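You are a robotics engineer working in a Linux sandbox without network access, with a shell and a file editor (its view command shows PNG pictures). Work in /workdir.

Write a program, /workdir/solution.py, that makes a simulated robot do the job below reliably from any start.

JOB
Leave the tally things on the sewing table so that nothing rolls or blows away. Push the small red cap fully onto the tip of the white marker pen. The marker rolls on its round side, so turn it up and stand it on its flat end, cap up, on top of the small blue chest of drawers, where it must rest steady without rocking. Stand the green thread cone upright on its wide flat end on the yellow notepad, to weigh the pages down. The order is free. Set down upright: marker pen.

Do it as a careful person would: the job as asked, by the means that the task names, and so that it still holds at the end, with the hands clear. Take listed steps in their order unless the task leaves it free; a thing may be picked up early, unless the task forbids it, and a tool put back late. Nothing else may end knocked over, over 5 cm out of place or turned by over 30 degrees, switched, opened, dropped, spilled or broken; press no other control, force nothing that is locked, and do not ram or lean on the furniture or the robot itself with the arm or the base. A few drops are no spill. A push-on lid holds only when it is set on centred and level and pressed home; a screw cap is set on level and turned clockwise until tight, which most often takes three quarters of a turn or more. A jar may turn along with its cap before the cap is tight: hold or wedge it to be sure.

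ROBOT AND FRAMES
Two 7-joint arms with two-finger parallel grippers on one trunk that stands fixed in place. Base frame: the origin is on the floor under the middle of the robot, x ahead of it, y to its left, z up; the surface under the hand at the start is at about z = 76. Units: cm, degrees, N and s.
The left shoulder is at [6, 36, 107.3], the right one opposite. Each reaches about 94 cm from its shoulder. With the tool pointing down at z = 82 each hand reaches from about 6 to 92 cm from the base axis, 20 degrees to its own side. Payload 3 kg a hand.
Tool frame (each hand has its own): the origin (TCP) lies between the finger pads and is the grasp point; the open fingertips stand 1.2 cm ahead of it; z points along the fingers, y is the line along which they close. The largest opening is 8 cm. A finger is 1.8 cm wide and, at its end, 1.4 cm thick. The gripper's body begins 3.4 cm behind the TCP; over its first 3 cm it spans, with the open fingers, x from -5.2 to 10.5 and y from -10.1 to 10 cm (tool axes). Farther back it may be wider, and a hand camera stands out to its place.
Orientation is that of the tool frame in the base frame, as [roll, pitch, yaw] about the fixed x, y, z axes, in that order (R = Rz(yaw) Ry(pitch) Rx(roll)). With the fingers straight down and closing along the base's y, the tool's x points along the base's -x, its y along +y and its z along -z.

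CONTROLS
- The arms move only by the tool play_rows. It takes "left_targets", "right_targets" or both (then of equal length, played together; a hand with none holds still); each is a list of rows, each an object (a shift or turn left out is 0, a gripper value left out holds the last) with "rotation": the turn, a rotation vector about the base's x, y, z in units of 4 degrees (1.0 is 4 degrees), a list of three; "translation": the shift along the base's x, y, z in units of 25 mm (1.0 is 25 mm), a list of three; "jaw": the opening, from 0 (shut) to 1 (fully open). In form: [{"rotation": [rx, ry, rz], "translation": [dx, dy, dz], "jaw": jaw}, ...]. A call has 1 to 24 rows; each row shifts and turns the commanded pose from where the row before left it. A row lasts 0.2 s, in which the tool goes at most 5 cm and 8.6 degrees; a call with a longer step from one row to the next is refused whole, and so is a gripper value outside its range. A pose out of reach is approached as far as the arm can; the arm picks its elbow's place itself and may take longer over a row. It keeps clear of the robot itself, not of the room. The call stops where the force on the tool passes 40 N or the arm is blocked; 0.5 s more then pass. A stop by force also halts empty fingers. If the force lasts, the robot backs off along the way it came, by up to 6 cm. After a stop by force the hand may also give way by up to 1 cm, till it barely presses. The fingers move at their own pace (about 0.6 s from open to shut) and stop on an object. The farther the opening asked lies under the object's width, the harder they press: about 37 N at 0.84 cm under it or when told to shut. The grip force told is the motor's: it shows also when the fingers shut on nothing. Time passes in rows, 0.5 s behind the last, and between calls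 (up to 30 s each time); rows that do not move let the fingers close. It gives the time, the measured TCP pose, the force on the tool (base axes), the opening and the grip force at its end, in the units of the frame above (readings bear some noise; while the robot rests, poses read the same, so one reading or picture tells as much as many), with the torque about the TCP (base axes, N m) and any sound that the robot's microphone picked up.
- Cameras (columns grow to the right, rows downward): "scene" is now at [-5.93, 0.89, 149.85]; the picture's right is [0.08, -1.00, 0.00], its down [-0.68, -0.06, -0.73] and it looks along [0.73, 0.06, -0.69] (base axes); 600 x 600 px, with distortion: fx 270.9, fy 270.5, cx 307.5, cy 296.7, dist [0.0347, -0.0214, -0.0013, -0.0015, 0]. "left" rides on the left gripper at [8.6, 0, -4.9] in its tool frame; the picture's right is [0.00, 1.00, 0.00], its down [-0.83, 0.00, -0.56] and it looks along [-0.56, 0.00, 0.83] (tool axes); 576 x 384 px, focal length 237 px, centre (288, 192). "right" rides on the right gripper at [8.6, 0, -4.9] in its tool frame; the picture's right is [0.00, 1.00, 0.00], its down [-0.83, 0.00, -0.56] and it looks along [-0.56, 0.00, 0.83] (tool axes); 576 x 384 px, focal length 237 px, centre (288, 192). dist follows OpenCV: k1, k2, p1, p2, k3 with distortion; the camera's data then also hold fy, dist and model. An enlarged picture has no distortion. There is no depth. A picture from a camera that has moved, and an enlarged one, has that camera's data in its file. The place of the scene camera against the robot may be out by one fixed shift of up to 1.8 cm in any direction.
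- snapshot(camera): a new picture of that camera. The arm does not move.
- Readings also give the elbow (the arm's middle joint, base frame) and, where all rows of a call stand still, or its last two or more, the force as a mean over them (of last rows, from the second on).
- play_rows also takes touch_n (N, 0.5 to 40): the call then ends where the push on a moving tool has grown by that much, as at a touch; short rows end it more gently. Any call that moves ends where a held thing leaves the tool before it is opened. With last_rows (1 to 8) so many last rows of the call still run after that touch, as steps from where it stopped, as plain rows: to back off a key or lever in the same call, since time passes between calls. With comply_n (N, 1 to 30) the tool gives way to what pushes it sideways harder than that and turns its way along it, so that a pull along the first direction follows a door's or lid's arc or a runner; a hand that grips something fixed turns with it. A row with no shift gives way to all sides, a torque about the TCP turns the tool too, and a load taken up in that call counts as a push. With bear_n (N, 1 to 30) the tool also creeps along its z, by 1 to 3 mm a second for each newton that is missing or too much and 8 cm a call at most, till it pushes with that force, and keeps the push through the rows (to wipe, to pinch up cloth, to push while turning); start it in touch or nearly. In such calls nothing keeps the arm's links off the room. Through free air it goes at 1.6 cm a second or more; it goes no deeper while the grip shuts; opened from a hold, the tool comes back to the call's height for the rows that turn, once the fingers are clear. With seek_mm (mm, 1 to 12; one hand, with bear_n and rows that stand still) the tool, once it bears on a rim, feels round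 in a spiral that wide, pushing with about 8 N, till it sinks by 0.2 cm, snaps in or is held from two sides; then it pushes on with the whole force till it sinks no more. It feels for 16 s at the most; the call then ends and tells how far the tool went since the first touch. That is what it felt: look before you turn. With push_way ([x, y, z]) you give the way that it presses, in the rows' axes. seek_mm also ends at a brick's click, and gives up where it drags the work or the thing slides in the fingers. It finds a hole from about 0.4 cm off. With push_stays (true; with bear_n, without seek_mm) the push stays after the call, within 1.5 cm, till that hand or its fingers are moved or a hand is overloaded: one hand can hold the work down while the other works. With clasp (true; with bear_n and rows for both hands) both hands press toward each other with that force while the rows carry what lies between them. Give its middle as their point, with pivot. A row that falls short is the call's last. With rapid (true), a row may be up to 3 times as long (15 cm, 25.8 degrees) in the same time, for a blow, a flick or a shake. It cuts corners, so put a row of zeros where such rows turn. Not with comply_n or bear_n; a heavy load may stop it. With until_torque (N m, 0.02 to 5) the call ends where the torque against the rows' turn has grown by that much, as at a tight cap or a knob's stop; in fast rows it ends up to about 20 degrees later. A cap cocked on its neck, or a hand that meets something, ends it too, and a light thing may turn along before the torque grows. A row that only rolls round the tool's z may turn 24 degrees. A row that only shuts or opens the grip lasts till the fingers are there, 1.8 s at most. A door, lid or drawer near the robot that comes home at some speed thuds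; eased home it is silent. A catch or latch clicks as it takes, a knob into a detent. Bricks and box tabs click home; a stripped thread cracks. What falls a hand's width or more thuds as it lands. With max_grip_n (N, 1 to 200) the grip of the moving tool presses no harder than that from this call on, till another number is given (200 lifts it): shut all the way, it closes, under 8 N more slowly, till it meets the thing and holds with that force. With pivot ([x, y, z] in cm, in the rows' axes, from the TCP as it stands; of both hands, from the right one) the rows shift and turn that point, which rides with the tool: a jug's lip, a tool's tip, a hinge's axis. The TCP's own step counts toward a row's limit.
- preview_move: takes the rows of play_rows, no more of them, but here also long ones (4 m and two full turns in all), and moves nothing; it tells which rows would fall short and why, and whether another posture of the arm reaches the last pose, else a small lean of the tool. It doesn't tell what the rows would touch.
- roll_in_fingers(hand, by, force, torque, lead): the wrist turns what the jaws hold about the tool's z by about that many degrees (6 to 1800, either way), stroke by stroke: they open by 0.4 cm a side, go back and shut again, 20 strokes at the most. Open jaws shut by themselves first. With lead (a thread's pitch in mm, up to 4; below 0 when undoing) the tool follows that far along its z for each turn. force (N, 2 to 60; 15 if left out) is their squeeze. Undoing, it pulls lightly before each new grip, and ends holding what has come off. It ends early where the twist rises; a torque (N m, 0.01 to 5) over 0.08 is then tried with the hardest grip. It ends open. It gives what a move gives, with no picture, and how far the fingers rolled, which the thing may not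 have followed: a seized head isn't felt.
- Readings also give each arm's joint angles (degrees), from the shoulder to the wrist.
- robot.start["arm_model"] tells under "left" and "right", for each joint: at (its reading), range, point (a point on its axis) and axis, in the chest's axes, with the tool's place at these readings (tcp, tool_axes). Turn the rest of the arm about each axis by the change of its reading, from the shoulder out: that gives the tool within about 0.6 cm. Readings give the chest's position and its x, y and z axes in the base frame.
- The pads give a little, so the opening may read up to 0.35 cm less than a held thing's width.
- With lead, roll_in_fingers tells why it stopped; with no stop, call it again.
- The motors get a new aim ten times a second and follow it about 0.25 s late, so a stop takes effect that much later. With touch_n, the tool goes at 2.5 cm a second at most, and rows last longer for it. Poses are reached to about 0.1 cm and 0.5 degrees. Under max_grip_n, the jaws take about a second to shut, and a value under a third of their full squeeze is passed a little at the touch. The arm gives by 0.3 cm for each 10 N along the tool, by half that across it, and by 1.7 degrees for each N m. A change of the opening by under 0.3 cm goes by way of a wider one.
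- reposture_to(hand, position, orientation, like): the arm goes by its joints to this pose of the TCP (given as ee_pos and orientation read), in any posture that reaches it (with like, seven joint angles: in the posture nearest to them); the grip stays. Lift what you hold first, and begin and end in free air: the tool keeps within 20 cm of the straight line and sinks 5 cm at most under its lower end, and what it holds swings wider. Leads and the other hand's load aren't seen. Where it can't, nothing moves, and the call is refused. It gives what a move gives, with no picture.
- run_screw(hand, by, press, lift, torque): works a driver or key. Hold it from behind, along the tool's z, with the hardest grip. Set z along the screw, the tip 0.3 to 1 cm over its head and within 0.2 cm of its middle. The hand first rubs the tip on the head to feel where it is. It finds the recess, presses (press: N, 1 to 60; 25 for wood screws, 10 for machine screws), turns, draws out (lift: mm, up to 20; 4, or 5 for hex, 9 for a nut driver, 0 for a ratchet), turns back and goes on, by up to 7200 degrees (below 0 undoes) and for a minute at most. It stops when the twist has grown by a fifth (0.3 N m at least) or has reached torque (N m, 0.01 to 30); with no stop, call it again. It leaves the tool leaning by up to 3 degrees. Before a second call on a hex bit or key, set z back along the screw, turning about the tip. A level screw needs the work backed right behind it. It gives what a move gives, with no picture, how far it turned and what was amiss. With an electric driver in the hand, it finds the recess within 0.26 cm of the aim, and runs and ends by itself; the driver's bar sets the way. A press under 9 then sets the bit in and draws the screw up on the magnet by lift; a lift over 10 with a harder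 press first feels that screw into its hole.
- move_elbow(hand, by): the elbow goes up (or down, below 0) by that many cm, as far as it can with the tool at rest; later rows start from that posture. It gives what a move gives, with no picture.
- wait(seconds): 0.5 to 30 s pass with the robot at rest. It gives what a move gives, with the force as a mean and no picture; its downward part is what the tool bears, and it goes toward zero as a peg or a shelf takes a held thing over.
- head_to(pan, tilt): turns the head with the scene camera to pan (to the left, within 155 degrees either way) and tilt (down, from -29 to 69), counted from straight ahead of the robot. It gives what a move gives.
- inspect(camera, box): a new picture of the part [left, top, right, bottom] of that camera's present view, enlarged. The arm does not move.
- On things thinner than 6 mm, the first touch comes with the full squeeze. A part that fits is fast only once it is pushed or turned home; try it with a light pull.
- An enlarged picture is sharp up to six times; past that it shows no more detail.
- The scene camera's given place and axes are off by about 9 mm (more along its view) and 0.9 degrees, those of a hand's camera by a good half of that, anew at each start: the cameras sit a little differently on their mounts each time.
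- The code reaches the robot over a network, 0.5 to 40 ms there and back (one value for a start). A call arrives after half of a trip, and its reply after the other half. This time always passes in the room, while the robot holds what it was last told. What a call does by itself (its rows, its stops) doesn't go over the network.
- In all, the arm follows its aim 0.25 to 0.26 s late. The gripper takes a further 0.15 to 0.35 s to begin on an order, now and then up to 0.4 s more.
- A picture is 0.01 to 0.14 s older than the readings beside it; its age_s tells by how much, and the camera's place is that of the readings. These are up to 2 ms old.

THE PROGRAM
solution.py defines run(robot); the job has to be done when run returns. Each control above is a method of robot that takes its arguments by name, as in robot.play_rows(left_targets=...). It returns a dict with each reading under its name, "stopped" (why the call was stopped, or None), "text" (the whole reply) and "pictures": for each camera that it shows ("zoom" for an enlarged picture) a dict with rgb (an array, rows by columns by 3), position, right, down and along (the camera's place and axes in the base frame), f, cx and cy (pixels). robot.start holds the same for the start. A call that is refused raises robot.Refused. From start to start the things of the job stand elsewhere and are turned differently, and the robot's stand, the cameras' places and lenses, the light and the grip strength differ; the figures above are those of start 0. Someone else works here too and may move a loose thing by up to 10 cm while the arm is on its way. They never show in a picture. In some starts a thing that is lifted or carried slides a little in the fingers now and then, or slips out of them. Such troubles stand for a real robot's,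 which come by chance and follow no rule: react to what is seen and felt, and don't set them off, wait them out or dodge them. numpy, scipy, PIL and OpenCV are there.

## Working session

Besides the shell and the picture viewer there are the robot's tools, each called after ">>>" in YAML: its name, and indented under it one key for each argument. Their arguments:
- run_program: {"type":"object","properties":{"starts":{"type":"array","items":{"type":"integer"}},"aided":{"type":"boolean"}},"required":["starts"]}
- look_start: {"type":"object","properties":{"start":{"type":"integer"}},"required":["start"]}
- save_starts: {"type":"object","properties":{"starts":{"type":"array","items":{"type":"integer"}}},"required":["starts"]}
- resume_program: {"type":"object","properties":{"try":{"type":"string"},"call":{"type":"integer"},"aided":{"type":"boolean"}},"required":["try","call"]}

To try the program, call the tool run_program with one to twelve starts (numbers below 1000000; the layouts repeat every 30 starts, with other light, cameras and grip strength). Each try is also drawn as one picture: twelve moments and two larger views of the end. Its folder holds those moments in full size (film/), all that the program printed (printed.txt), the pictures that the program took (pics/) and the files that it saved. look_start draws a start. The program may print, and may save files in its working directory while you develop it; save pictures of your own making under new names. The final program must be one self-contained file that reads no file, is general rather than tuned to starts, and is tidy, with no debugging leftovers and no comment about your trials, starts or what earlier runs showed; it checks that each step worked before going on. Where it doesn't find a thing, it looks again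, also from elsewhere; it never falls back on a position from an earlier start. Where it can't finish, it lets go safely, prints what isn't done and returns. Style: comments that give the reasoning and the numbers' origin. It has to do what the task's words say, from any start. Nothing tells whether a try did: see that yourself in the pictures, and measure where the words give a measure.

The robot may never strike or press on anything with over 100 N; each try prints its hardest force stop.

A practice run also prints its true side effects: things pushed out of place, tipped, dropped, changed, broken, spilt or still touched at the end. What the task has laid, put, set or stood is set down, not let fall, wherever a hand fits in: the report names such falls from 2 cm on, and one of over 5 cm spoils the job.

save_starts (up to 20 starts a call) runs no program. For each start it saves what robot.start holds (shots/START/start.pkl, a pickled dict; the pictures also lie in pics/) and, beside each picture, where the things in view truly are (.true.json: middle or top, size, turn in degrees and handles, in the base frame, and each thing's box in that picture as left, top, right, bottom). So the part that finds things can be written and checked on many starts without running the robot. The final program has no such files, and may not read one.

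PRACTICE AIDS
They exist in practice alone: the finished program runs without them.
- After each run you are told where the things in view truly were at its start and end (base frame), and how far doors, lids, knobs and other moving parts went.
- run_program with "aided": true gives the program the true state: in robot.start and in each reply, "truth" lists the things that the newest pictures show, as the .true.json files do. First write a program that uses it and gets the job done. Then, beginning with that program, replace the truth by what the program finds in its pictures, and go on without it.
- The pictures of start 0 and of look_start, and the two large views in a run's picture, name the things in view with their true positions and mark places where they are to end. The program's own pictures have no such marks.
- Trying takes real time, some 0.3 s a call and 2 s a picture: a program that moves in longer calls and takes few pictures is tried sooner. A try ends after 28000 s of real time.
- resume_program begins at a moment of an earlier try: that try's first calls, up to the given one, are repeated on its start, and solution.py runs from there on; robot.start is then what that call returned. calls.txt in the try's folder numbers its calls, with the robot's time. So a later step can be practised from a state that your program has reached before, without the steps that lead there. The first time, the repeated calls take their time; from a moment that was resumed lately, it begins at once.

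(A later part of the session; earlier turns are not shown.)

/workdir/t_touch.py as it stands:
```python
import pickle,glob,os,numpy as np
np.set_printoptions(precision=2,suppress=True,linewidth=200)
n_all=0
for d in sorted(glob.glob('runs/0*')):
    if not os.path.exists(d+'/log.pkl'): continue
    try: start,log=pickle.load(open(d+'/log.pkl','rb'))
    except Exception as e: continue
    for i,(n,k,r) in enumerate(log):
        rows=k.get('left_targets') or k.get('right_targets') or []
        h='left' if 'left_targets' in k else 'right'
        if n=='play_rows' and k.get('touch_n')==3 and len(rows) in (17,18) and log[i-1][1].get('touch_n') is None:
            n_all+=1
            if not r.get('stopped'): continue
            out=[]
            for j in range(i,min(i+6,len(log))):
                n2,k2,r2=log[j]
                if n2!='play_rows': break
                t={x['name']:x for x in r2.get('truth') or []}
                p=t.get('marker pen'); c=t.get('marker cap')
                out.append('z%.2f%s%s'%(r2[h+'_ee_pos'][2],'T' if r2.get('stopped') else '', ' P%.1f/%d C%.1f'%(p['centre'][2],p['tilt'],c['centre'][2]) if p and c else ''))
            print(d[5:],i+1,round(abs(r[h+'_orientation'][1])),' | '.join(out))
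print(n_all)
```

```bash
cd /workdir && sed -i "s/    for i,(n,k,r) in enumerate(log):/    if not log or len(log[0])!=3: continue\n    for i,(n,k,r) in enumerate(log):/" t_touch.py && python3 t_touch.py 2>&1 | cut -c1-230
```

```text
015_start0 62 0 z90.60T P82.1/0 C89.6 | z91.12 P82.1/0 C90.2 | z90.34 P82.1/1 C89.4 | z89.59 P82.1/2 C88.6 | z88.05 P82.1/1 C87.1 | z89.43 P83.5/1 C88.5
016_start1 60 10 z91.56T P82.1/0 C90.5 | z93.37 P82.1/0 C92.3 | z93.34 P82.1/0 C92.3
016_start1 66 12 z90.66T P82.1/0 C89.6 | z91.12 P82.1/0 C90.1 | z90.29 P82.1/1 C89.2 | z89.71 P82.1/3 C88.7 | z87.94 P82.1/0 C87.1 | z89.18 P83.3/1 C88.3
016_start2 55 23 z91.22T P82.1/0 C89.7 | z91.69 P82.1/0 C90.1 | z90.93 P82.1/1 C89.4 | z90.28 P82.1/1 C88.7 | z88.63 P82.1/2 C87.1 | z89.97 P83.4/3 C88.4
016_start4 81 29 z90.75T P82.1/0 C89.6 | z91.25 P82.1/0 C90.1 | z90.55 P82.1/1 C89.5 | z89.83 P82.1/1 C88.7 | z88.23 P82.1/0 C87.1 | z89.72 P83.5/0 C88.6
017_start10 102 13 z90.56T P82.1/0 C89.6 | z91.14 P82.1/0 C90.2 | z90.35 P82.1/1 C89.4 | z89.61 P82.1/0 C88.7 | z87.99 P82.1/1 C87.1 | z89.36 P83.4/1 C88.5
017_start3 96 29 z90.63T P82.1/0 C89.6 | z91.13 P82.1/0 C90.2 | z90.29 P82.1/1 C89.4 | z89.63 P82.1/1 C88.7 | z88.03 P82.1/1 C87.1 | z89.70 P83.7/1 C88.7
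017_start6 84 13 z90.49T P82.1/0 C89.6 | z91.02 P82.1/0 C90.2 | z90.27 P82.2/2 C89.4 | z89.51 P82.1/1 C88.6 | z87.96 P82.1/0 C87.1 | z89.30 P83.4/1 C88.5
017_start7 101 30 z90.66T P82.1/0 C89.6 | z91.21 P82.1/0 C90.2 | z90.50 P82.1/0 C89.5 | z89.78 P82.1/2 C88.7 | z88.14 P82.1/1 C87.1 | z89.75 P83.7/0 C88.7
017_start8 85 12 z90.48T P82.1/0 C89.6 | z91.02 P82.1/0 C90.2 | z90.24 P82.1/2 C89.4 | z89.52 P82.1/0 C88.7 | z87.92 P82.1/1 C87.1 | z89.36 P83.5/1 C88.5
017_start9 81 44 z90.52T P82.1/0 C89.6 | z91.04 P82.1/0 C90.1 | z90.32 P82.2/1 C89.4 | z89.55 P82.1/1 C88.7 | z87.98 P82.1/0 C87.1 | z89.44 P83.5/1 C88.6
018_start12 85 30 z89.76T P82.1/0 C89.6 | z90.19 P82.1/0 C90.1 | z89.44 P82.1/3 C89.3 | z88.88 P82.1/2 C88.8 | z87.24 P82.1/1 C87.1 | z88.65 P83.5/1 C88.5
018_start13 86 12 z89.76T P82.1/0 C89.6 | z90.33 P82.1/0 C90.2 | z89.47 P82.1/0 C89.3 | z88.84 P82.1/0 C88.7 | z87.22 P82.1/1 C87.1 | z88.63 P83.5/2 C88.5
018_start14 53 59 z90.58T P82.1/0 C89.6 | z91.13 P82.1/0 C90.2 | z90.32 P82.1/0 C89.4 | z89.63 P82.1/4 C88.7 | z88.01 P82.1/1 C87.1 | z89.84 P83.9/1 C88.9
018_start5 105 45 z89.80T P82.1/0 C89.6 | z90.30 P82.1/0 C90.2 | z89.55 P82.1/0 C89.4 | z88.87 P82.1/3 C88.7 | z87.24 P82.1/0 C87.1 | z88.81 P83.6/1 C88.7
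019_start15 80 30 z89.73T P82.1/0 C89.6 | z90.18 P82.1/0 C90.1 | z89.33 P82.1/1 C89.2 | z88.69 P82.1/0 C88.6 | z87.21 P82.1/0 C87.1 | z88.64 P83.5/1 C88.5
019_start16 83 30 z89.77T P82.1/0 C89.6 | z90.29 P82.1/0 C90.2 | z89.54 P82.1/1 C89.4 | z88.75 P82.1/1 C88.6 | z87.22 P82.1/0 C87.1 | z88.77 P83.6/0 C88.6
019_start17 80 0 z89.74T P82.1/0 C89.6 | z90.24 P82.1/0 C90.1 | z89.52 P82.1/1 C89.4 | z88.72 P82.1/1 C88.6 | z87.10 P82.1/2 C87.1 | z88.66 P83.6/2 C88.7
019_start18 130 30 z89.71T P82.1/0 C89.6 | z90.25 P82.1/0 C90.2 | z89.35 P82.1/0 C89.3 | z88.79 P82.1/0 C88.7 | z87.17 P82.1/1 C87.1 | z88.76 P83.7/0 C88.7
019_start19 83 45 z89.86T P82.1/0 C89.6 | z90.36 P82.1/0 C90.1 | z89.67 P82.1/1 C89.4 | z88.99 P82.1/2 C88.8 | z87.33 P82.1/1 C87.1 | z88.95 P83.7/1 C88.7
019_start20 152 85 z90.00T P82.1/0 C89.6 | z90.47 P82.1/0 C90.1 | z89.71 P82.1/1 C89.4 | z88.96 P82.1/2 C88.6 | z87.44 P82.1/0 C87.1 | z88.99 P83.6/1 C88.7
019_start21 132 12 z89.84T P82.1/0 C89.6 | z90.34 P82.1/0 C90.1 | z89.55 P82.1/1 C89.3 | z88.79 P82.1/1 C88.6 | z87.33 P82.1/1 C87.1 | z88.74 P83.5/1 C88.5
020_start22 82 45 z89.79T P82.1/0 C89.6 | z90.33 P82.1/0 C90.2 | z89.38 P82.1/1 C89.2 | z88.81 P82.1/1 C88.6 | z87.25 P82.1/1 C87.1 | z88.67 P83.5/0 C88.5
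020_start23 92 12 z89.81T P82.1/0 C89.6 | z90.31 P82.1/0 C90.1 | z89.82T P82.1/1 C89.6 | z92.67 P82.1/0 C92.5 | z92.67 P82.1/0 C92.5 | z92.67 P82.1/0 C92.5
020_start23 101 12 z89.84T P82.1/0 C89.6 | z90.36 P82.1/0 C90.2 | z89.58 P82.1/1 C89.4 | z88.93 P82.1/1 C88.7 | z87.28 P82.1/1 C87.1 | z88.41 P83.2/1 C88.2
020_start24 86 30 z89.78T P82.1/0 C89.6 | z90.31 P82.1/0 C90.1 | z89.42 P82.1/1 C89.3 | z88.76 P82.1/0 C88.6 | z87.26 P82.1/1 C87.1 | z88.81 P83.6/1 C88.7
020_start25 78 30 z89.78T P82.1/0 C89.6 | z90.30 P82.1/0 C90.2 | z89.46 P82.1/0 C89.3 | z88.76 P82.1/1 C88.6 | z87.23 P82.1/1 C87.1 | z88.60 P83.4/1 C88.5
020_start26 86 11 z89.87T P82.1/0 C89.6 | z90.44 P82.1/0 C90.2 | z89.46 P82.1/0 C89.2 | z88.68 P82.1/2 C88.4 | z87.33 P82.1/1 C87.1 | z88.65 P83.4/1 C88.4
020_start27 86 0 z89.80T P82.1/0 C89.6 | z90.31 P82.1/0 C90.1 | z89.56 P82.1/0 C89.4 | z88.78 P82.1/0 C88.6 | z87.23 P82.1/1 C87.1 | z88.72 P83.5/1 C88.6
021_start11 84 45 z89.85T P82.1/0 C89.6 | z90.33 P82.1/0 C90.1 | z89.48 P82.1/1 C89.3 | z88.88 P82.1/0 C88.7 | z87.29 P82.1/1 C87.1 | z88.97 P83.7/0 C88.8
021_start14 56 60 z90.56T P82.1/0 C89.6 | z91.05 P82.1/0 C90.1 | z90.22 P82.1/1 C89.3 | z89.44 P82.1/1 C88.5 | z88.01 P82.1/1 C87.1 | z90.01 P84.0/1 C89.1
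021_start28 103 31 z89.74T P82.1/0 C89.6 | z90.36 P82.1/0 C90.2 | z89.46 P82.1/1 C89.3 | z88.92 P82.1/2 C88.8 | z87.20 P82.1/1 C87.1 | z88.57 P83.4/1 C88.5
021_start29 78 30 z89.77T P82.1/0 C89.6 | z90.25 P82.1/0 C90.1 | z89.42 P82.1/3 C89.3 | z88.70 P82.1/1 C88.6 | z87.22 P82.1/1 C87.1 | z88.79 P83.6/1 C88.7
021_start5 101 45 z89.93T P82.1/0 C89.6 | z90.48 P82.1/0 C90.2 | z89.63 P82.1/3 C89.3 | z88.93 P82.1/1 C88.6 | z87.37 P82.1/0 C87.1 | z88.80 P83.5/1 C88.5
022_start1 82 12 z89.75T P82.1/0 C89.6 | z90.29 P82.1/0 C90.2 | z89.68 P82.2/4 C89.6 | z88.93 P82.1/2 C88.8 | z87.10 P82.1/1 C87.1 | z88.71 P83.7/1 C88.7
022_start4 82 30 z89.78T P82.1/0 C89.6 | z90.33 P82.1/0 C90.2 | z89.38 P82.1/1 C89.2 | z88.76 P82.1/0 C88.6 | z87.26 P82.1/1 C87.1 | z88.83 P83.6/1 C88.7
025_start113 85 12 z89.83T P82.1/0 C89.6 | z90.31 P82.1/0 C90.1 | z89.57 P82.1/3 C89.4 | z88.89 P82.1/0 C88.7 | z87.29 P82.1/1 C87.1 | z88.57 P83.4/1 C88.4
025_start115 101 30 z89.71T P82.1/0 C89.6 | z90.23 P82.1/0 C90.1 | z89.40 P82.1/2 C89.3 | z88.83 P82.1/1 C88.8 | z87.17 P82.1/1 C87.1 | z88.68 P83.6/1 C88.6
025_start30 100 15 z89.88T P82.1/0 C89.6 | z90.42 P82.1/0 C90.2 | z89.58 P82.1/1 C89.3 | z88.79 P82.1/1 C88.6 | z87.33 P82.1/1 C87.1 | z88.77 P83.5/1 C88.5
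025_start31 84 12 z89.80T P82.1/0 C89.6 | z90.29 P82.1/0 C90.1 | z89.40 P82.1/1 C89.3 | z88.70 P82.1/0 C88.5 | z87.23 P82.1/1 C87.1 | z88.64 P83.5/1 C88.5
025_start32 114 72 z89.97T P82.1/0 C89.6 | z90.52 P82.1/0 C90.2 | z89.55 P82.1/0 C89.2 | z88.99 P82.1/1 C88.7 | z87.41 P82.1/1 C87.1 | z88.50 P83.2/2 C88.2
025_start33 83 0 z90.65T P82.1/0 C90.5 | z92.65 P82.1/0 C92.5 | z92.62 P82.1/0 C92.5 | z92.63 P82.1/0 C92.5
025_start33 90 1 z89.75T P82.1/0 C89.6 | z90.29 P82.1/0 C90.1 | z89.49 P82.1/1 C89.4 | z88.81 P82.1/2 C88.7 | z87.17 P82.1/3 C87.1 | z88.67 P83.6/3 C88.6
025_start34 83 30 z89.95T P82.1/0 C89.6 | z90.49 P82.1/0 C90.2 | z89.71 P82.1/1 C89.4 | z88.91 P82.1/0 C88.6 | z87.42 P82.1/1 C87.1 | z88.88 P83.5/1 C88.5
025_start35 99 46 z89.78T P82.1/0 C89.6 | z90.30 P82.1/0 C90.2 | z89.42 P82.1/1 C89.3 | z88.82 P82.1/1 C88.7 | z87.18 P82.1/0 C87.1 | z88.62 P83.5/0 C88.5
025_start36 82 12 z90.01T P82.1/0 C89.6 | z90.52 P82.1/0 C90.1 | z89.75 P82.1/1 C89.3 | z88.97 P82.1/1 C88.6 | z87.44 P82.1/2 C87.1 | z88.94 P83.6/2 C88.6
025_start37 80 15 z89.83T P82.1/0 C89.6 | z90.38 P82.1/0 C90.2 | z89.65 P82.1/1 C89.5 | z88.90 P82.1/0 C88.7 | z87.20 P82.1/1 C87.1 | z88.83 P83.7/2 C88.7
026_start3 186 78 z90.07T P82.1/0 C89.6 | z90.54 P82.1/0 C90.1 | z89.86 P82.1/2 C89.4 | z89.17 P82.1/2 C88.7 | z87.00 P82.1/1 C87.1 | z89.42 P84.4/1 C89.5
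026_start5 151 45 z89.86T P82.1/0 C89.6 | z90.44 P82.1/0 C90.2 | z89.56 P82.2/2 C89.3 | z88.91 P82.1/0 C88.7 | z87.31 P82.1/0 C87.1 | z88.74 P83.5/1 C88.5
029_start38 97 45 z89.67T P82.1/0 C89.6 | z90.09 P82.1/0 C90.1 | z89.20 P82.1/0 C89.2 | z88.60 P82.1/1 C88.6 | z87.12 P82.1/0 C87.1 | z88.77 P83.7/0 C88.8
029_start39 97 12 z89.72T P82.2/0 C89.6 | z90.30 P82.8/1 C90.2 | z89.48 P82.1/1 C89.4 | z88.79 P82.1/1 C88.7 | z87.19 P82.1/2 C87.1 | z88.67 P83.5/2 C88.6
029_start40 113 12 z89.73T P82.1/0 C89.6 | z90.26 P82.1/0 C90.1 | z89.47 P82.1/0 C89.4 | z88.72 P82.1/1 C88.6 | z87.19 P82.1/1 C87.1 | z88.58 P83.4/1 C88.5
029_start41 121 45 z89.78T P82.1/0 C89.6 | z90.31 P82.1/0 C90.2 | z89.42 P82.1/1 C89.3 | z88.86 P82.1/2 C88.7 | z87.24 P82.1/0 C87.1 | z88.64 P83.4/0 C88.5
029_start42 99 30 z89.71T P82.1/0 C89.6 | z90.29 P82.1/0 C90.2 | z89.44 P82.1/4 C89.4 | z88.83 P82.1/3 C88.8 | z87.16 P82.1/1 C87.1 | z88.75 P83.7/1 C88.7
029_start43 97 12 z89.81T P82.1/0 C89.6 | z90.34 P82.1/0 C90.2 | z89.46 P82.1/2 C89.3 | z88.80 P82.1/1 C88.6 | z87.26 P82.1/1 C87.1 | z89.00 P83.8/1 C88.8
029_start44 54 60 z90.63T P82.1/0 C89.6 | z91.19 P82.1/0 C90.2 | z90.44 P82.2/1 C89.4 | z89.75 P82.1/0 C88.7 | z88.09 P82.1/0 C87.1 | z89.99 P83.9/0 C89.0
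029_start45 99 12 z89.83T P82.1/0 C89.6 | z90.37 P82.1/0 C90.2 | z89.54 P82.1/2 C89.4 | z88.93 P82.1/0 C88.7 | z87.27 P82.1/1 C87.1 | z88.81 P83.6/0 C88.7
029_start47 96 11 z89.81T P82.1/0 C89.6 | z90.34 P82.1/0 C90.1 | z89.42 P82.1/1 C89.2 | z88.78 P82.1/1 C88.6 | z87.28 P82.1/0 C87.1 | z88.66 P83.4/0 C88.5
029_start48 97 30 z89.76T P82.1/0 C89.6 | z90.30 P82.1/0 C90.2 | z89.37 P82.1/1 C89.2 | z88.74 P82.1/0 C88.6 | z87.21 P82.1/1 C87.1 | z88.61 P83.5/1 C88.5
029_start49 110 45 z89.68T P82.1/0 C89.6 | z90.13 P82.1/0 C90.1 | z89.39 P82.1/3 C89.3 | z88.66 P82.1/2 C88.6 | z87.17 P82.1/0 C87.1 | z88.67 P83.6/0 C88.6
030_start103 98 12 z89.77T P82.1/0 C89.6 | z90.27 P82.1/0 C90.1 | z89.56 P82.1/3 C89.4 | z88.86 P82.1/1 C88.7 | z87.24 P82.1/0 C87.1 | z88.87 P83.7/0 C88.7
030_start115 96 30 z89.68T P82.1/0 C89.6 | z90.18 P82.1/0 C90.1 | z89.39 P82.1/2 C89.3 | z88.81 P82.1/1 C88.8 | z87.15 P82.1/1 C87.1 | z88.59 P83.5/1 C88.5
030_start122 194 85 z91.52T P82.1/0 C89.6 | z93.81 P82.1/0 C92.0 | z93.85 P82.1/0 C92.0 | z93.86 P82.1/0 C92.0 | z93.83 P82.1/0 C92.0 | z93.82 P82.1/0 C92.0
030_start122 205 84 z92.13T P82.1/0 C89.7 | z93.92 P82.1/0 C91.5 | z93.91 P82.1/0 C91.5 | z93.94 P82.1/0 C91.5 | z93.94 P82.1/0 C91.5 | z93.96 P82.1/0 C91.5
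030_start122 216 86 z92.43T P82.1/0 C89.6 | z92.93 P82.1/0 C90.1 | z92.22 P82.1/0 C89.4 | z91.32 P82.1/2 C88.5 | z89.92 P82.1/1 C87.1 | z89.82 P82.1/0 C87.1
030_start46 98 29 z89.71T P82.1/0 C89.6 | z90.14 P82.1/0 C90.1 | z89.28 P82.1/0 C89.2 | z88.70 P82.1/1 C88.6 | z87.15 P82.1/1 C87.1 | z88.52 P83.4/1 C88.4
030_start52 109 45 z89.75T P82.1/0 C89.6 | z90.30 P82.1/0 C90.2 | z89.39 P82.1/0 C89.3 | z88.77 P82.1/1 C88.7 | z87.21 P82.1/0 C87.1 | z88.68 P83.5/0 C88.6
030_start54 94 30 z89.73T P82.1/0 C89.6 | z90.22 P82.1/0 C90.1 | z89.37 P82.1/1 C89.3 | z88.73 P82.1/0 C88.6 | z87.19 P82.1/1 C87.1 | z88.83 P83.7/1 C88.7
030_start55 97 30 z89.76T P82.1/0 C89.6 | z90.37 P82.1/0 C90.2 | z89.43 P82.1/3 C89.3 | z88.83 P82.1/2 C88.7 | z87.20 P82.1/1 C87.1 | z88.69 P83.5/1 C88.6
030_start62 105 13 z89.80T P82.1/0 C89.6 | z90.31 P82.1/0 C90.2 | z89.59 P82.1/1 C89.4 | z88.84 P82.1/1 C88.7 | z87.17 P82.1/1 C87.1 | z88.43 P83.3/1 C88.4
030_start71 159 45 z89.78T P82.2/0 C89.6 | z90.34 P82.7/0 C90.1 | z89.41 P82.1/0 C89.2 | z88.81 P82.1/1 C88.6 | z87.30 P82.1/1 C87.1 | z88.96 P83.7/1 C88.8
030_start73 114 17 z91.68T P82.1/0 C89.7 | z92.14 P82.1/0 C90.2 | z91.45 P82.1/2 C89.5 | z90.77 P82.1/1 C88.8 | z89.02 P82.1/0 C87.1 | z89.06 P82.1/0 C87.1
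030_start74 57 60 z90.63T P82.1/0 C89.6 | z91.19 P82.1/0 C90.2 | z90.39 P82.1/3 C89.4 | z89.80 P82.1/2 C88.8 | z88.11 P82.1/0 C87.1 | z89.74 P83.7/0 C88.8
030_start76 124 30 z89.75T P82.1/0 C89.6 | z90.26 P82.1/0 C90.1 | z89.45 P82.1/0 C89.3 | z88.81 P82.1/1 C88.7 | z87.21 P82.1/0 C87.1 | z88.61 P83.5/0 C88.5
031_start50 107 12 z89.63T P82.1/0 C89.6 | z90.10 P82.1/0 C90.1 | z89.27 P82.1/0 C89.2 | z88.80 P82.1/1 C88.8 | z87.11 P82.1/1 C87.1 | z88.62 P83.6/1 C88.6
031_start51 96 12 z89.87T P82.1/0 C89.6 | z90.38 P82.1/0 C90.1 | z89.60 P82.1/1 C89.4 | z88.91 P82.1/0 C88.7 | z87.27 P82.1/1 C87.1 | z88.78 P83.6/1 C88.6
031_start53 94 12 z89.83T P82.1/0 C89.6 | z90.33 P82.1/0 C90.2 | z89.72 P82.1/1 C89.5 | z88.77 P82.1/1 C88.6 | z86.99 P82.1/1 C87.1 | z88.58 P83.6/1 C88.7
031_start56 120 12 z89.76T P82.1/0 C89.6 | z90.32 P82.1/0 C90.2 | z89.61 P82.1/3 C89.5 | z88.83 P82.1/1 C88.7 | z87.25 P82.1/0 C87.1 | z88.58 P83.4/0 C88.4
031_start57 126 30 z89.76T P82.1/0 C89.6 | z90.26 P82.1/0 C90.1 | z89.25 P82.1/0 C89.1 | z88.74 P82.1/2 C88.6 | z87.23 P82.1/1 C87.1 | z88.75 P83.6/1 C88.6
031_start58 110 25 z91.75T P82.1/0 C89.6 | z92.21 P82.1/0 C90.1 | z91.45 P82.1/1 C89.5 | z90.80 P82.1/3 C88.7 | z89.21 P82.1/2 C87.1 | z89.24 P82.1/1 C87.1
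031_start59 102 23 z91.39T P82.1/0 C89.6 | z91.96 P82.1/0 C90.2 | z91.20 P82.1/0 C89.5 | z90.52 P82.1/4 C88.8 | z88.88 P82.1/3 C87.1 | z88.93 P82.1/1 C87.2
031_start60 97 30 z89.76T P82.1/0 C89.6 | z90.23 P82.1/0 C90.1 | z89.37 P82.1/0 C89.3 | z88.75 P82.1/1 C88.7 | z87.19 P82.1/1 C87.1 | z88.51 P83.4/1 C88.4
031_start61 100 12 z89.84T P82.1/0 C89.6 | z90.29 P82.1/0 C90.1 | z89.63 P82.1/2 C89.4 | z88.92 P82.1/0 C88.7 | z87.29 P82.1/1 C87.1 | z88.66 P83.4/1 C88.5
031_start63 88 45 z89.84T P82.1/0 C89.6 | z90.34 P82.1/0 C90.1 | z89.56 P82.1/0 C89.4 | z88.91 P82.1/2 C88.7 | z87.26 P82.1/0 C87.1 | z88.88 P83.7/1 C88.7
031_start64 122 12 z89.90T P82.1/0 C89.6 | z90.41 P82.1/0 C90.1 | z89.65 P82.1/2 C89.4 | z88.85 P82.1/0 C88.6 | z87.35 P82.1/0 C87.1 | z88.98 P83.7/0 C88.7
031_start65 101 45 z89.74T P82.1/0 C89.6 | z90.27 P82.1/0 C90.2 | z89.47 P82.1/3 C89.4 | z88.86 P82.1/2 C88.8 | z87.20 P82.1/0 C87.1 | z88.73 P83.6/0 C88.7
032_start66 94 12 z89.80T P82.1/0 C89.6 | z90.30 P82.1/0 C90.1 | z89.60 P82.1/1 C89.5 | z88.79 P82.1/1 C88.6 | z87.24 P82.1/1 C87.1 | z88.71 P83.5/1 C88.6
032_start67 99 30 z89.76T P82.1/0 C89.6 | z90.33 P82.1/0 C90.2 | z89.57 P82.1/0 C89.4 | z88.84 P82.1/0 C88.7 | z87.22 P82.1/1 C87.1 | z88.86 P83.7/1 C88.7
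032_start68 97 12 z89.69T P82.1/0 C89.6 | z90.35 P82.1/0 C90.3 | z89.43 P82.1/1 C89.3 | z88.86 P82.1/1 C88.8 | z87.10 P82.1/1 C87.1 | z88.69 P83.7/2 C88.7
032_start69 95 12 z89.81T P82.1/0 C89.6 | z90.31 P82.1/0 C90.2 | z89.54 P82.1/3 C89.4 | z88.83 P82.1/1 C88.7 | z87.26 P82.1/0 C87.1 | z88.64 P83.4/0 C88.5
032_start70 103 13 z89.76T P82.1/0 C89.6 | z90.31 P82.1/0 C90.2 | z89.57 P82.2/1 C89.5 | z88.78 P82.1/1 C88.7 | z87.18 P82.1/1 C87.1 | z88.55 P83.4/1 C88.5
032_start72 97 15 z89.74T P82.1/0 C89.6 | z90.22 P82.1/0 C90.1 | z89.41 P82.1/0 C89.3 | z88.75 P82.1/2 C88.7 | z87.19 P82.1/1 C87.1 | z88.78 P83.6/1 C88.7
032_start75 94 12 z89.74T P82.1/0 C89.6 | z90.18 P82.1/0 C90.1 | z89.44 P82.1/4 C89.4 | z88.76 P82.1/2 C88.7 | z86.99 P82.1/1 C87.1 | z88.56 P83.6/1 C88.7
032_start77 100 13 z89.72T P82.1/0 C89.6 | z90.25 P82.1/0 C90.1 | z89.32 P82.1/3 C89.2 | z88.73 P82.1/1 C88.7 | z87.17 P82.1/1 C87.1 | z88.71 P83.6/0 C88.6
032_start78 108 30 z89.76T P82.1/0 C89.6 | z90.32 P82.1/0 C90.2 | z89.54 P82.1/2 C89.4 | z88.82 P82.1/1 C88.7 | z87.24 P82.1/1 C87.1 | z88.76 P83.6/1 C88.6
032_start81 97 12 z89.83T P82.1/0 C89.6 | z90.34 P82.1/0 C90.2 | z89.52 P82.1/0 C89.3 | z88.78 P82.1/0 C88.6 | z87.26 P82.1/1 C87.1 | z88.68 P83.5/1 C88.5
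033_start80 143 8 z91.08T P82.1/0 C89.6 | z91.61 P82.1/0 C90.2 | z90.82 P82.1/1 C89.5 | z90.18 P82.1/3 C88.7 | z88.56 P82.1/0 C87.1 | z89.82 P83.3/0 C88.4
033_start82 111 45 z89.82T P82.1/0 C89.6 | z90.24 P82.1/0 C90.1 | z89.32 P82.1/0 C89.1 | z88.77 P82.1/1 C88.6 | z87.29 P82.1/1 C87.1 | z88.55 P83.3/1 C88.4
033_start83 98 12 z89.87T P82.1/0 C89.6 | z90.38 P82.1/0 C90.1 | z89.63 P82.1/1 C89.4 | z88.93 P82.1/2 C88.7 | z87.32 P82.1/2 C87.1 | z88.63 P83.4/2 C88.4
033_start84 98 30 z89.72T P82.1/0 C89.6 | z90.21 P82.1/0 C90.1 | z89.31 P82.1/0 C89.2 | z88.83 P82.1/1 C88.7 | z87.14 P82.1/1 C87.1 | z88.87 P83.8/1 C88.8
033_start85 100 30 z89.80T P82.1/0 C89.6 | z90.33 P82.1/0 C90.2 | z89.49 P82.1/2 C89.3 | z88.77 P82.1/1 C88.6 | z87.23 P82.1/1 C87.1 | z88.79 P83.6/0 C88.6
033_start86 113 12 z89.82T P82.1/0 C89.6 | z90.37 P82.1/0 C90.2 | z89.55 P82.1/0 C89.4 | z88.76 P82.1/1 C88.6 | z87.30 P82.1/0 C87.1 | z88.59 P83.4/0 C88.4
033_start87 123 0 z89.76T P82.1/0 C89.6 | z90.25 P82.6/0 C90.1 | z89.64T P82.2/5 C89.4 | z92.85 P82.1/0 C92.7 | z94.10 P82.1/0 C94.0
033_start87 133 3 z89.84T P82.1/0 C89.7 | z90.40 P82.1/1 C90.2 | z89.89T P82.1/2 C89.7 | z91.82 P82.1/0 C91.7 | z92.71 P82.1/0 C92.5 | z94.28 P82.1/0 C94.1
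033_start87 144 3 z89.83T P82.1/0 C89.7 | z90.37 P82.1/0 C90.2 | z89.74T P82.1/2 C89.5 | z91.86 P82.1/0 C91.7 | z92.84 P82.1/0 C92.7
033_start87 188 12 z89.83T P82.1/0 C89.6 | z90.37 P82.1/0 C90.2 | z89.54 P82.1/2 C89.3 | z88.87 P82.1/0 C88.7 | z87.30 P82.1/1 C87.1 | z88.85 P83.6/1 C88.7
033_start88 462 30 z89.86T P82.1/0 C89.6 | z90.42 P82.1/0 C90.2 | z89.45 P82.1/1 C89.2 | z88.81 P82.1/0 C88.6 | z87.32 P82.1/1 C87.1 | z88.75 P83.5/1 C88.6
033_start89 145 12 z89.89T P82.1/0 C89.6 | z90.34 P82.1/0 C90.1 | z89.81T P82.1/0 C89.5 | z92.77 P82.1/0 C92.5 | z94.18 P82.1/0 C93.9
033_start89 155 13 z89.89T P82.1/0 C89.6 | z90.44 P82.1/0 C90.2 | z89.58 P82.1/1 C89.3 | z88.88 P82.1/1 C88.6 | z87.35 P82.1/0 C87.1 | z89.00 P83.7/0 C88.8
033_start90 115 15 z89.84T P82.1/0 C89.6 | z90.32 P82.1/0 C90.1 | z89.50 P82.1/1 C89.3 | z88.83 P82.1/1 C88.6 | z87.31 P82.1/0 C87.1 | z88.86 P83.6/0 C88.7
033_start91 102 0 z89.94T P82.1/0 C89.6 | z90.46 P82.1/0 C90.2 | z89.85 P82.2/4 C89.5 | z89.04 P82.1/1 C88.7 | z87.37 P82.1/1 C87.1 | z88.79 P83.5/1 C88.5
033_start92 105 12 z89.87T P82.1/0 C89.6 | z90.35 P82.1/0 C90.1 | z89.51 P82.1/2 C89.3 | z88.90 P82.1/3 C88.7 | z87.31 P82.1/1 C87.1 | z88.59 P83.3/1 C88.4
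035_start130 104 12 z89.77T P82.1/0 C89.6 | z90.26 P82.1/0 C90.1 | z89.54 P82.1/1 C89.4 | z88.83 P82.1/1 C88.7 | z87.24 P82.1/0 C87.1 | z88.48 P83.3/0 C88.4
035_start131 108 45 z89.84T P82.1/0 C89.6 | z90.37 P82.1/0 C90.2 | z89.70 P82.2/3 C89.5 | z88.91 P82.1/1 C88.7 | z87.29 P82.1/1 C87.1 | z88.74 P83.5/1 C88.5
035_start132 104 30 z89.82T P82.1/0 C89.6 | z90.33 P82.1/0 C90.2 | z89.53 P82.1/3 C89.4 | z88.89 P82.1/2 C88.7 | z87.26 P82.1/1 C87.1 | z88.71 P83.5/1 C88.6
035_start133 100 12 z89.81T P82.1/0 C89.6 | z90.34 P82.1/0 C90.2 | z89.65 P82.1/1 C89.5 | z88.83 P82.1/1 C88.7 | z87.24 P82.1/1 C87.1 | z88.77 P83.6/2 C88.6
035_start135 100 12 z89.78T P82.1/0 C89.6 | z90.30 P82.1/0 C90.1 | z89.52 P82.1/1 C89.4 | z88.85 P82.1/1 C88.7 | z87.25 P82.1/1 C87.1 | z88.63 P83.4/1 C88.5
035_start93 96 45 z89.75T P82.1/0 C89.6 | z90.29 P82.1/0 C90.2 | z89.38 P82.1/1 C89.2 | z88.78 P82.1/0 C88.6 | z87.23 P82.1/1 C87.1 | z88.86 P83.7/1 C88.8
035_start94 99 30 z89.74T P82.1/0 C89.6 | z90.23 P82.1/0 C90.1 | z89.32 P82.1/1 C89.2 | z88.78 P82.1/2 C88.7 | z87.20 P82.1/0 C87.1 | z88.69 P83.6/0 C88.6
035_start95 113 45 z89.83T P82.1/0 C89.6 | z90.37 P82.1/0 C90.2 | z89.47 P82.1/0 C89.3 | z88.85 P82.1/0 C88.6 | z87.29 P82.1/0 C87.1 | z88.76 P83.5/0 C88.6
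035_start96 101 12 z89.72T P82.1/0 C89.6 | z90.25 P82.1/0 C90.1 | z89.43 P82.1/3 C89.3 | z88.82 P82.1/1 C88.7 | z87.15 P82.1/1 C87.1 | z88.68 P83.6/1 C88.6
035_start97 101 15 z89.78T P82.1/0 C89.6 | z90.25 P82.1/0 C90.1 | z89.50 P82.1/1 C89.3 | z88.74 P82.1/2 C88.6 | z87.23 P82.1/1 C87.1 | z88.87 P83.7/1 C88.7
035_start98 104 6 z91.52T P82.1/0 C89.6 | z92.00 P82.1/0 C90.2 | z91.29 P82.1/0 C89.4 | z90.46 P82.1/0 C88.6 | z88.95 P82.1/0 C87.1 | z90.53 P83.6/1 C88.7
035_start99 128 15 z91.02T P82.1/0 C89.6 | z91.45 P82.1/0 C90.1 | z90.86 P82.1/2 C89.4 | z90.11 P82.1/2 C88.7 | z88.46 P82.1/1 C87.1 | z89.80 P83.4/1 C88.5
037_start10 152 78 z89.95T P82.1/0 C89.6 | z90.49 P82.1/0 C90.2 | z89.80 P82.2/2 C89.5 | z88.91 P82.1/1 C88.6 | z87.41 P82.1/0 C87.1 | z88.78 P83.4/1 C88.5
037_start15 130 86 z89.93T P82.1/0 C89.6 | z90.39 P82.1/0 C90.1 | z89.73 P82.1/1 C89.4 | z88.98 P82.1/1 C88.7 | z87.39 P82.1/0 C87.1 | z88.83 P83.5/1 C88.5
037_start16 135 86 z90.01T P82.1/0 C89.6 | z90.50 P82.1/0 C90.1 | z89.74 P82.1/0 C89.3 | z89.01 P82.1/2 C88.6 | z87.45 P82.1/1 C87.1 | z89.11 P83.7/2 C88.7
037_start27 178 78 z89.78T P82.1/0 C89.6 | z90.30 P82.1/0 C90.1 | z89.48 P82.1/1 C89.3 | z88.78 P82.1/1 C88.6 | z87.24 P82.1/0 C87.1 | z89.07 P83.9/1 C88.9
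037_start7 156 78 z89.97T P82.1/0 C89.6 | z90.45 P82.1/0 C90.1 | z89.66 P82.1/1 C89.3 | z89.06 P82.1/1 C88.7 | z87.44 P82.1/0 C87.1 | z88.92 P83.6/0 C88.6
038_start15 101 78 z89.81T P82.1/0 C89.6 | z90.27 P82.1/0 C90.1 | z89.56 P82.1/1 C89.4 | z88.81 P82.1/1 C88.7 | z87.25 P82.1/0 C87.1 | z88.85 P83.7/0 C88.7
038_start20 118 58 z91.05T P82.1/0 C89.7 | z91.56 P82.1/0 C90.2 | z91.08T P82.1/2 C89.6 | z93.13 P82.1/0 C91.8 | z94.07 P82.1/0 C92.7 | z95.26 P82.1/0 C93.9
038_start20 131 58 z91.03T P82.1/0 C89.7 | z91.50 P82.1/0 C90.2 | z90.96 P82.1/1 C89.5 | z90.91T P82.1/1 C89.6 | z93.90 P82.1/0 C92.6 | z95.09 P82.1/0 C93.8
038_start20 179 13 z89.80T P82.1/0 C89.6 | z90.23 P82.1/0 C90.1 | z89.53 P82.1/0 C89.4 | z88.86 P82.1/1 C88.7 | z87.27 P82.1/1 C87.1 | z88.59 P83.4/1 C88.4
038_start22 115 62 z91.16T P82.1/0 C89.7 | z91.65 P82.1/0 C90.2 | z90.71 P82.1/1 C89.4 | z90.18 P82.1/2 C88.7 | z88.60 P82.1/3 C87.1 | z89.97 P83.4/4 C88.5
038_start26 140 72 z90.09T P82.1/0 C89.6 | z90.60 P82.1/0 C90.2 | z89.90 P82.1/1 C89.5 | z89.07 P82.1/1 C88.6 | z87.56 P82.1/0 C87.1 | z89.00 P83.5/0 C88.6
046_start12 105 30 z89.64T P82.1/0 C89.6 | z90.13 P82.1/0 C90.1 | z89.61T P82.1/1 C89.5 | z92.56 P82.1/0 C92.5 | z93.78 P82.1/0 C93.7
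046_start12 123 30 z89.66T P82.1/0 C89.6 | z90.12 P82.1/0 C90.1 | z89.25 P82.1/1 C89.2 | z88.68 P82.1/0 C88.6 | z87.28T P82.1/0 C87.3 | z87.13 P82.1/1 C87.1
046_start16 97 30 z88.93T P82.1/0 C88.8 | z89.47 P82.1/0 C89.4 | z88.48 P82.1/0 C88.4 | z87.84 P82.1/0 C87.8 | z87.23T P82.1/0 C87.1 | z87.12 P82.1/1 C87.0
046_start20 132 15 z91.60T P82.1/0 C89.6 | z92.15 P82.1/0 C90.1 | z91.22 P82.1/0 C89.4 | z90.59 P82.1/0 C88.6 | z89.42T P82.1/0 C87.4 | z89.38 P82.1/2 C87.4
046_start20 220 44 z90.62T P82.1/0 C89.6 | z91.12 P82.1/0 C90.1 | z90.37 P82.1/1 C89.4 | z89.63 P82.1/1 C88.7 | z88.24T P82.1/1 C87.3 | z88.08 P82.1/1 C87.1
047_start16 146 46 z89.77T P82.1/0 C89.6 | z90.33 P82.1/0 C90.2 | z89.39 P82.1/2 C89.3 | z88.74 P82.1/1 C88.6 | z87.38T P82.1/0 C87.3 | z87.25 P82.1/0 C87.1
047_start24 107 12 z88.69T P82.1/0 C88.6 | z89.23 P82.1/0 C89.2 | z88.58T P82.1/0 C88.5 | z91.74 P82.1/0 C91.7 | z94.08 P82.1/0 C94.0
047_start24 157 13 z89.83T P82.1/0 C89.6 | z90.33 P82.1/0 C90.2 | z89.56 P82.1/1 C89.4 | z88.79 P82.1/1 C88.6 | z87.43T P82.1/0 C87.3 | z87.25 P82.1/1 C87.1
047_start3 149 45 z89.77T P82.1/0 C89.6 | z90.34 P82.1/0 C90.2 | z89.47 P82.1/0 C89.3 | z89.12T P82.1/0 C89.0 | z92.74 P82.1/0 C92.6 | z93.97 P82.1/0 C93.8
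047_start3 166 45 z89.74T P82.2/0 C89.6 | z90.30 P82.8/1 C90.2 | z89.72T P82.1/5 C89.6 | z92.81 P82.1/4 C92.7 | z94.01 P82.1/4 C93.9
047_start3 216 44 z89.97T P82.1/0 C89.6 | z90.53 P82.1/0 C90.2 | z89.66 P82.1/0 C89.3 | z88.93 P82.1/1 C88.6 | z87.60T P82.1/1 C87.3 | z87.41 P82.1/1 C87.1
047_start7 129 14 z89.76T P82.1/0 C89.6 | z90.37 P82.1/0 C90.2 | z89.49 P82.1/2 C89.4 | z88.81 P82.1/1 C88.7 | z87.42T P82.1/2 C87.3 | z87.24 P82.1/1 C87.1
152
```

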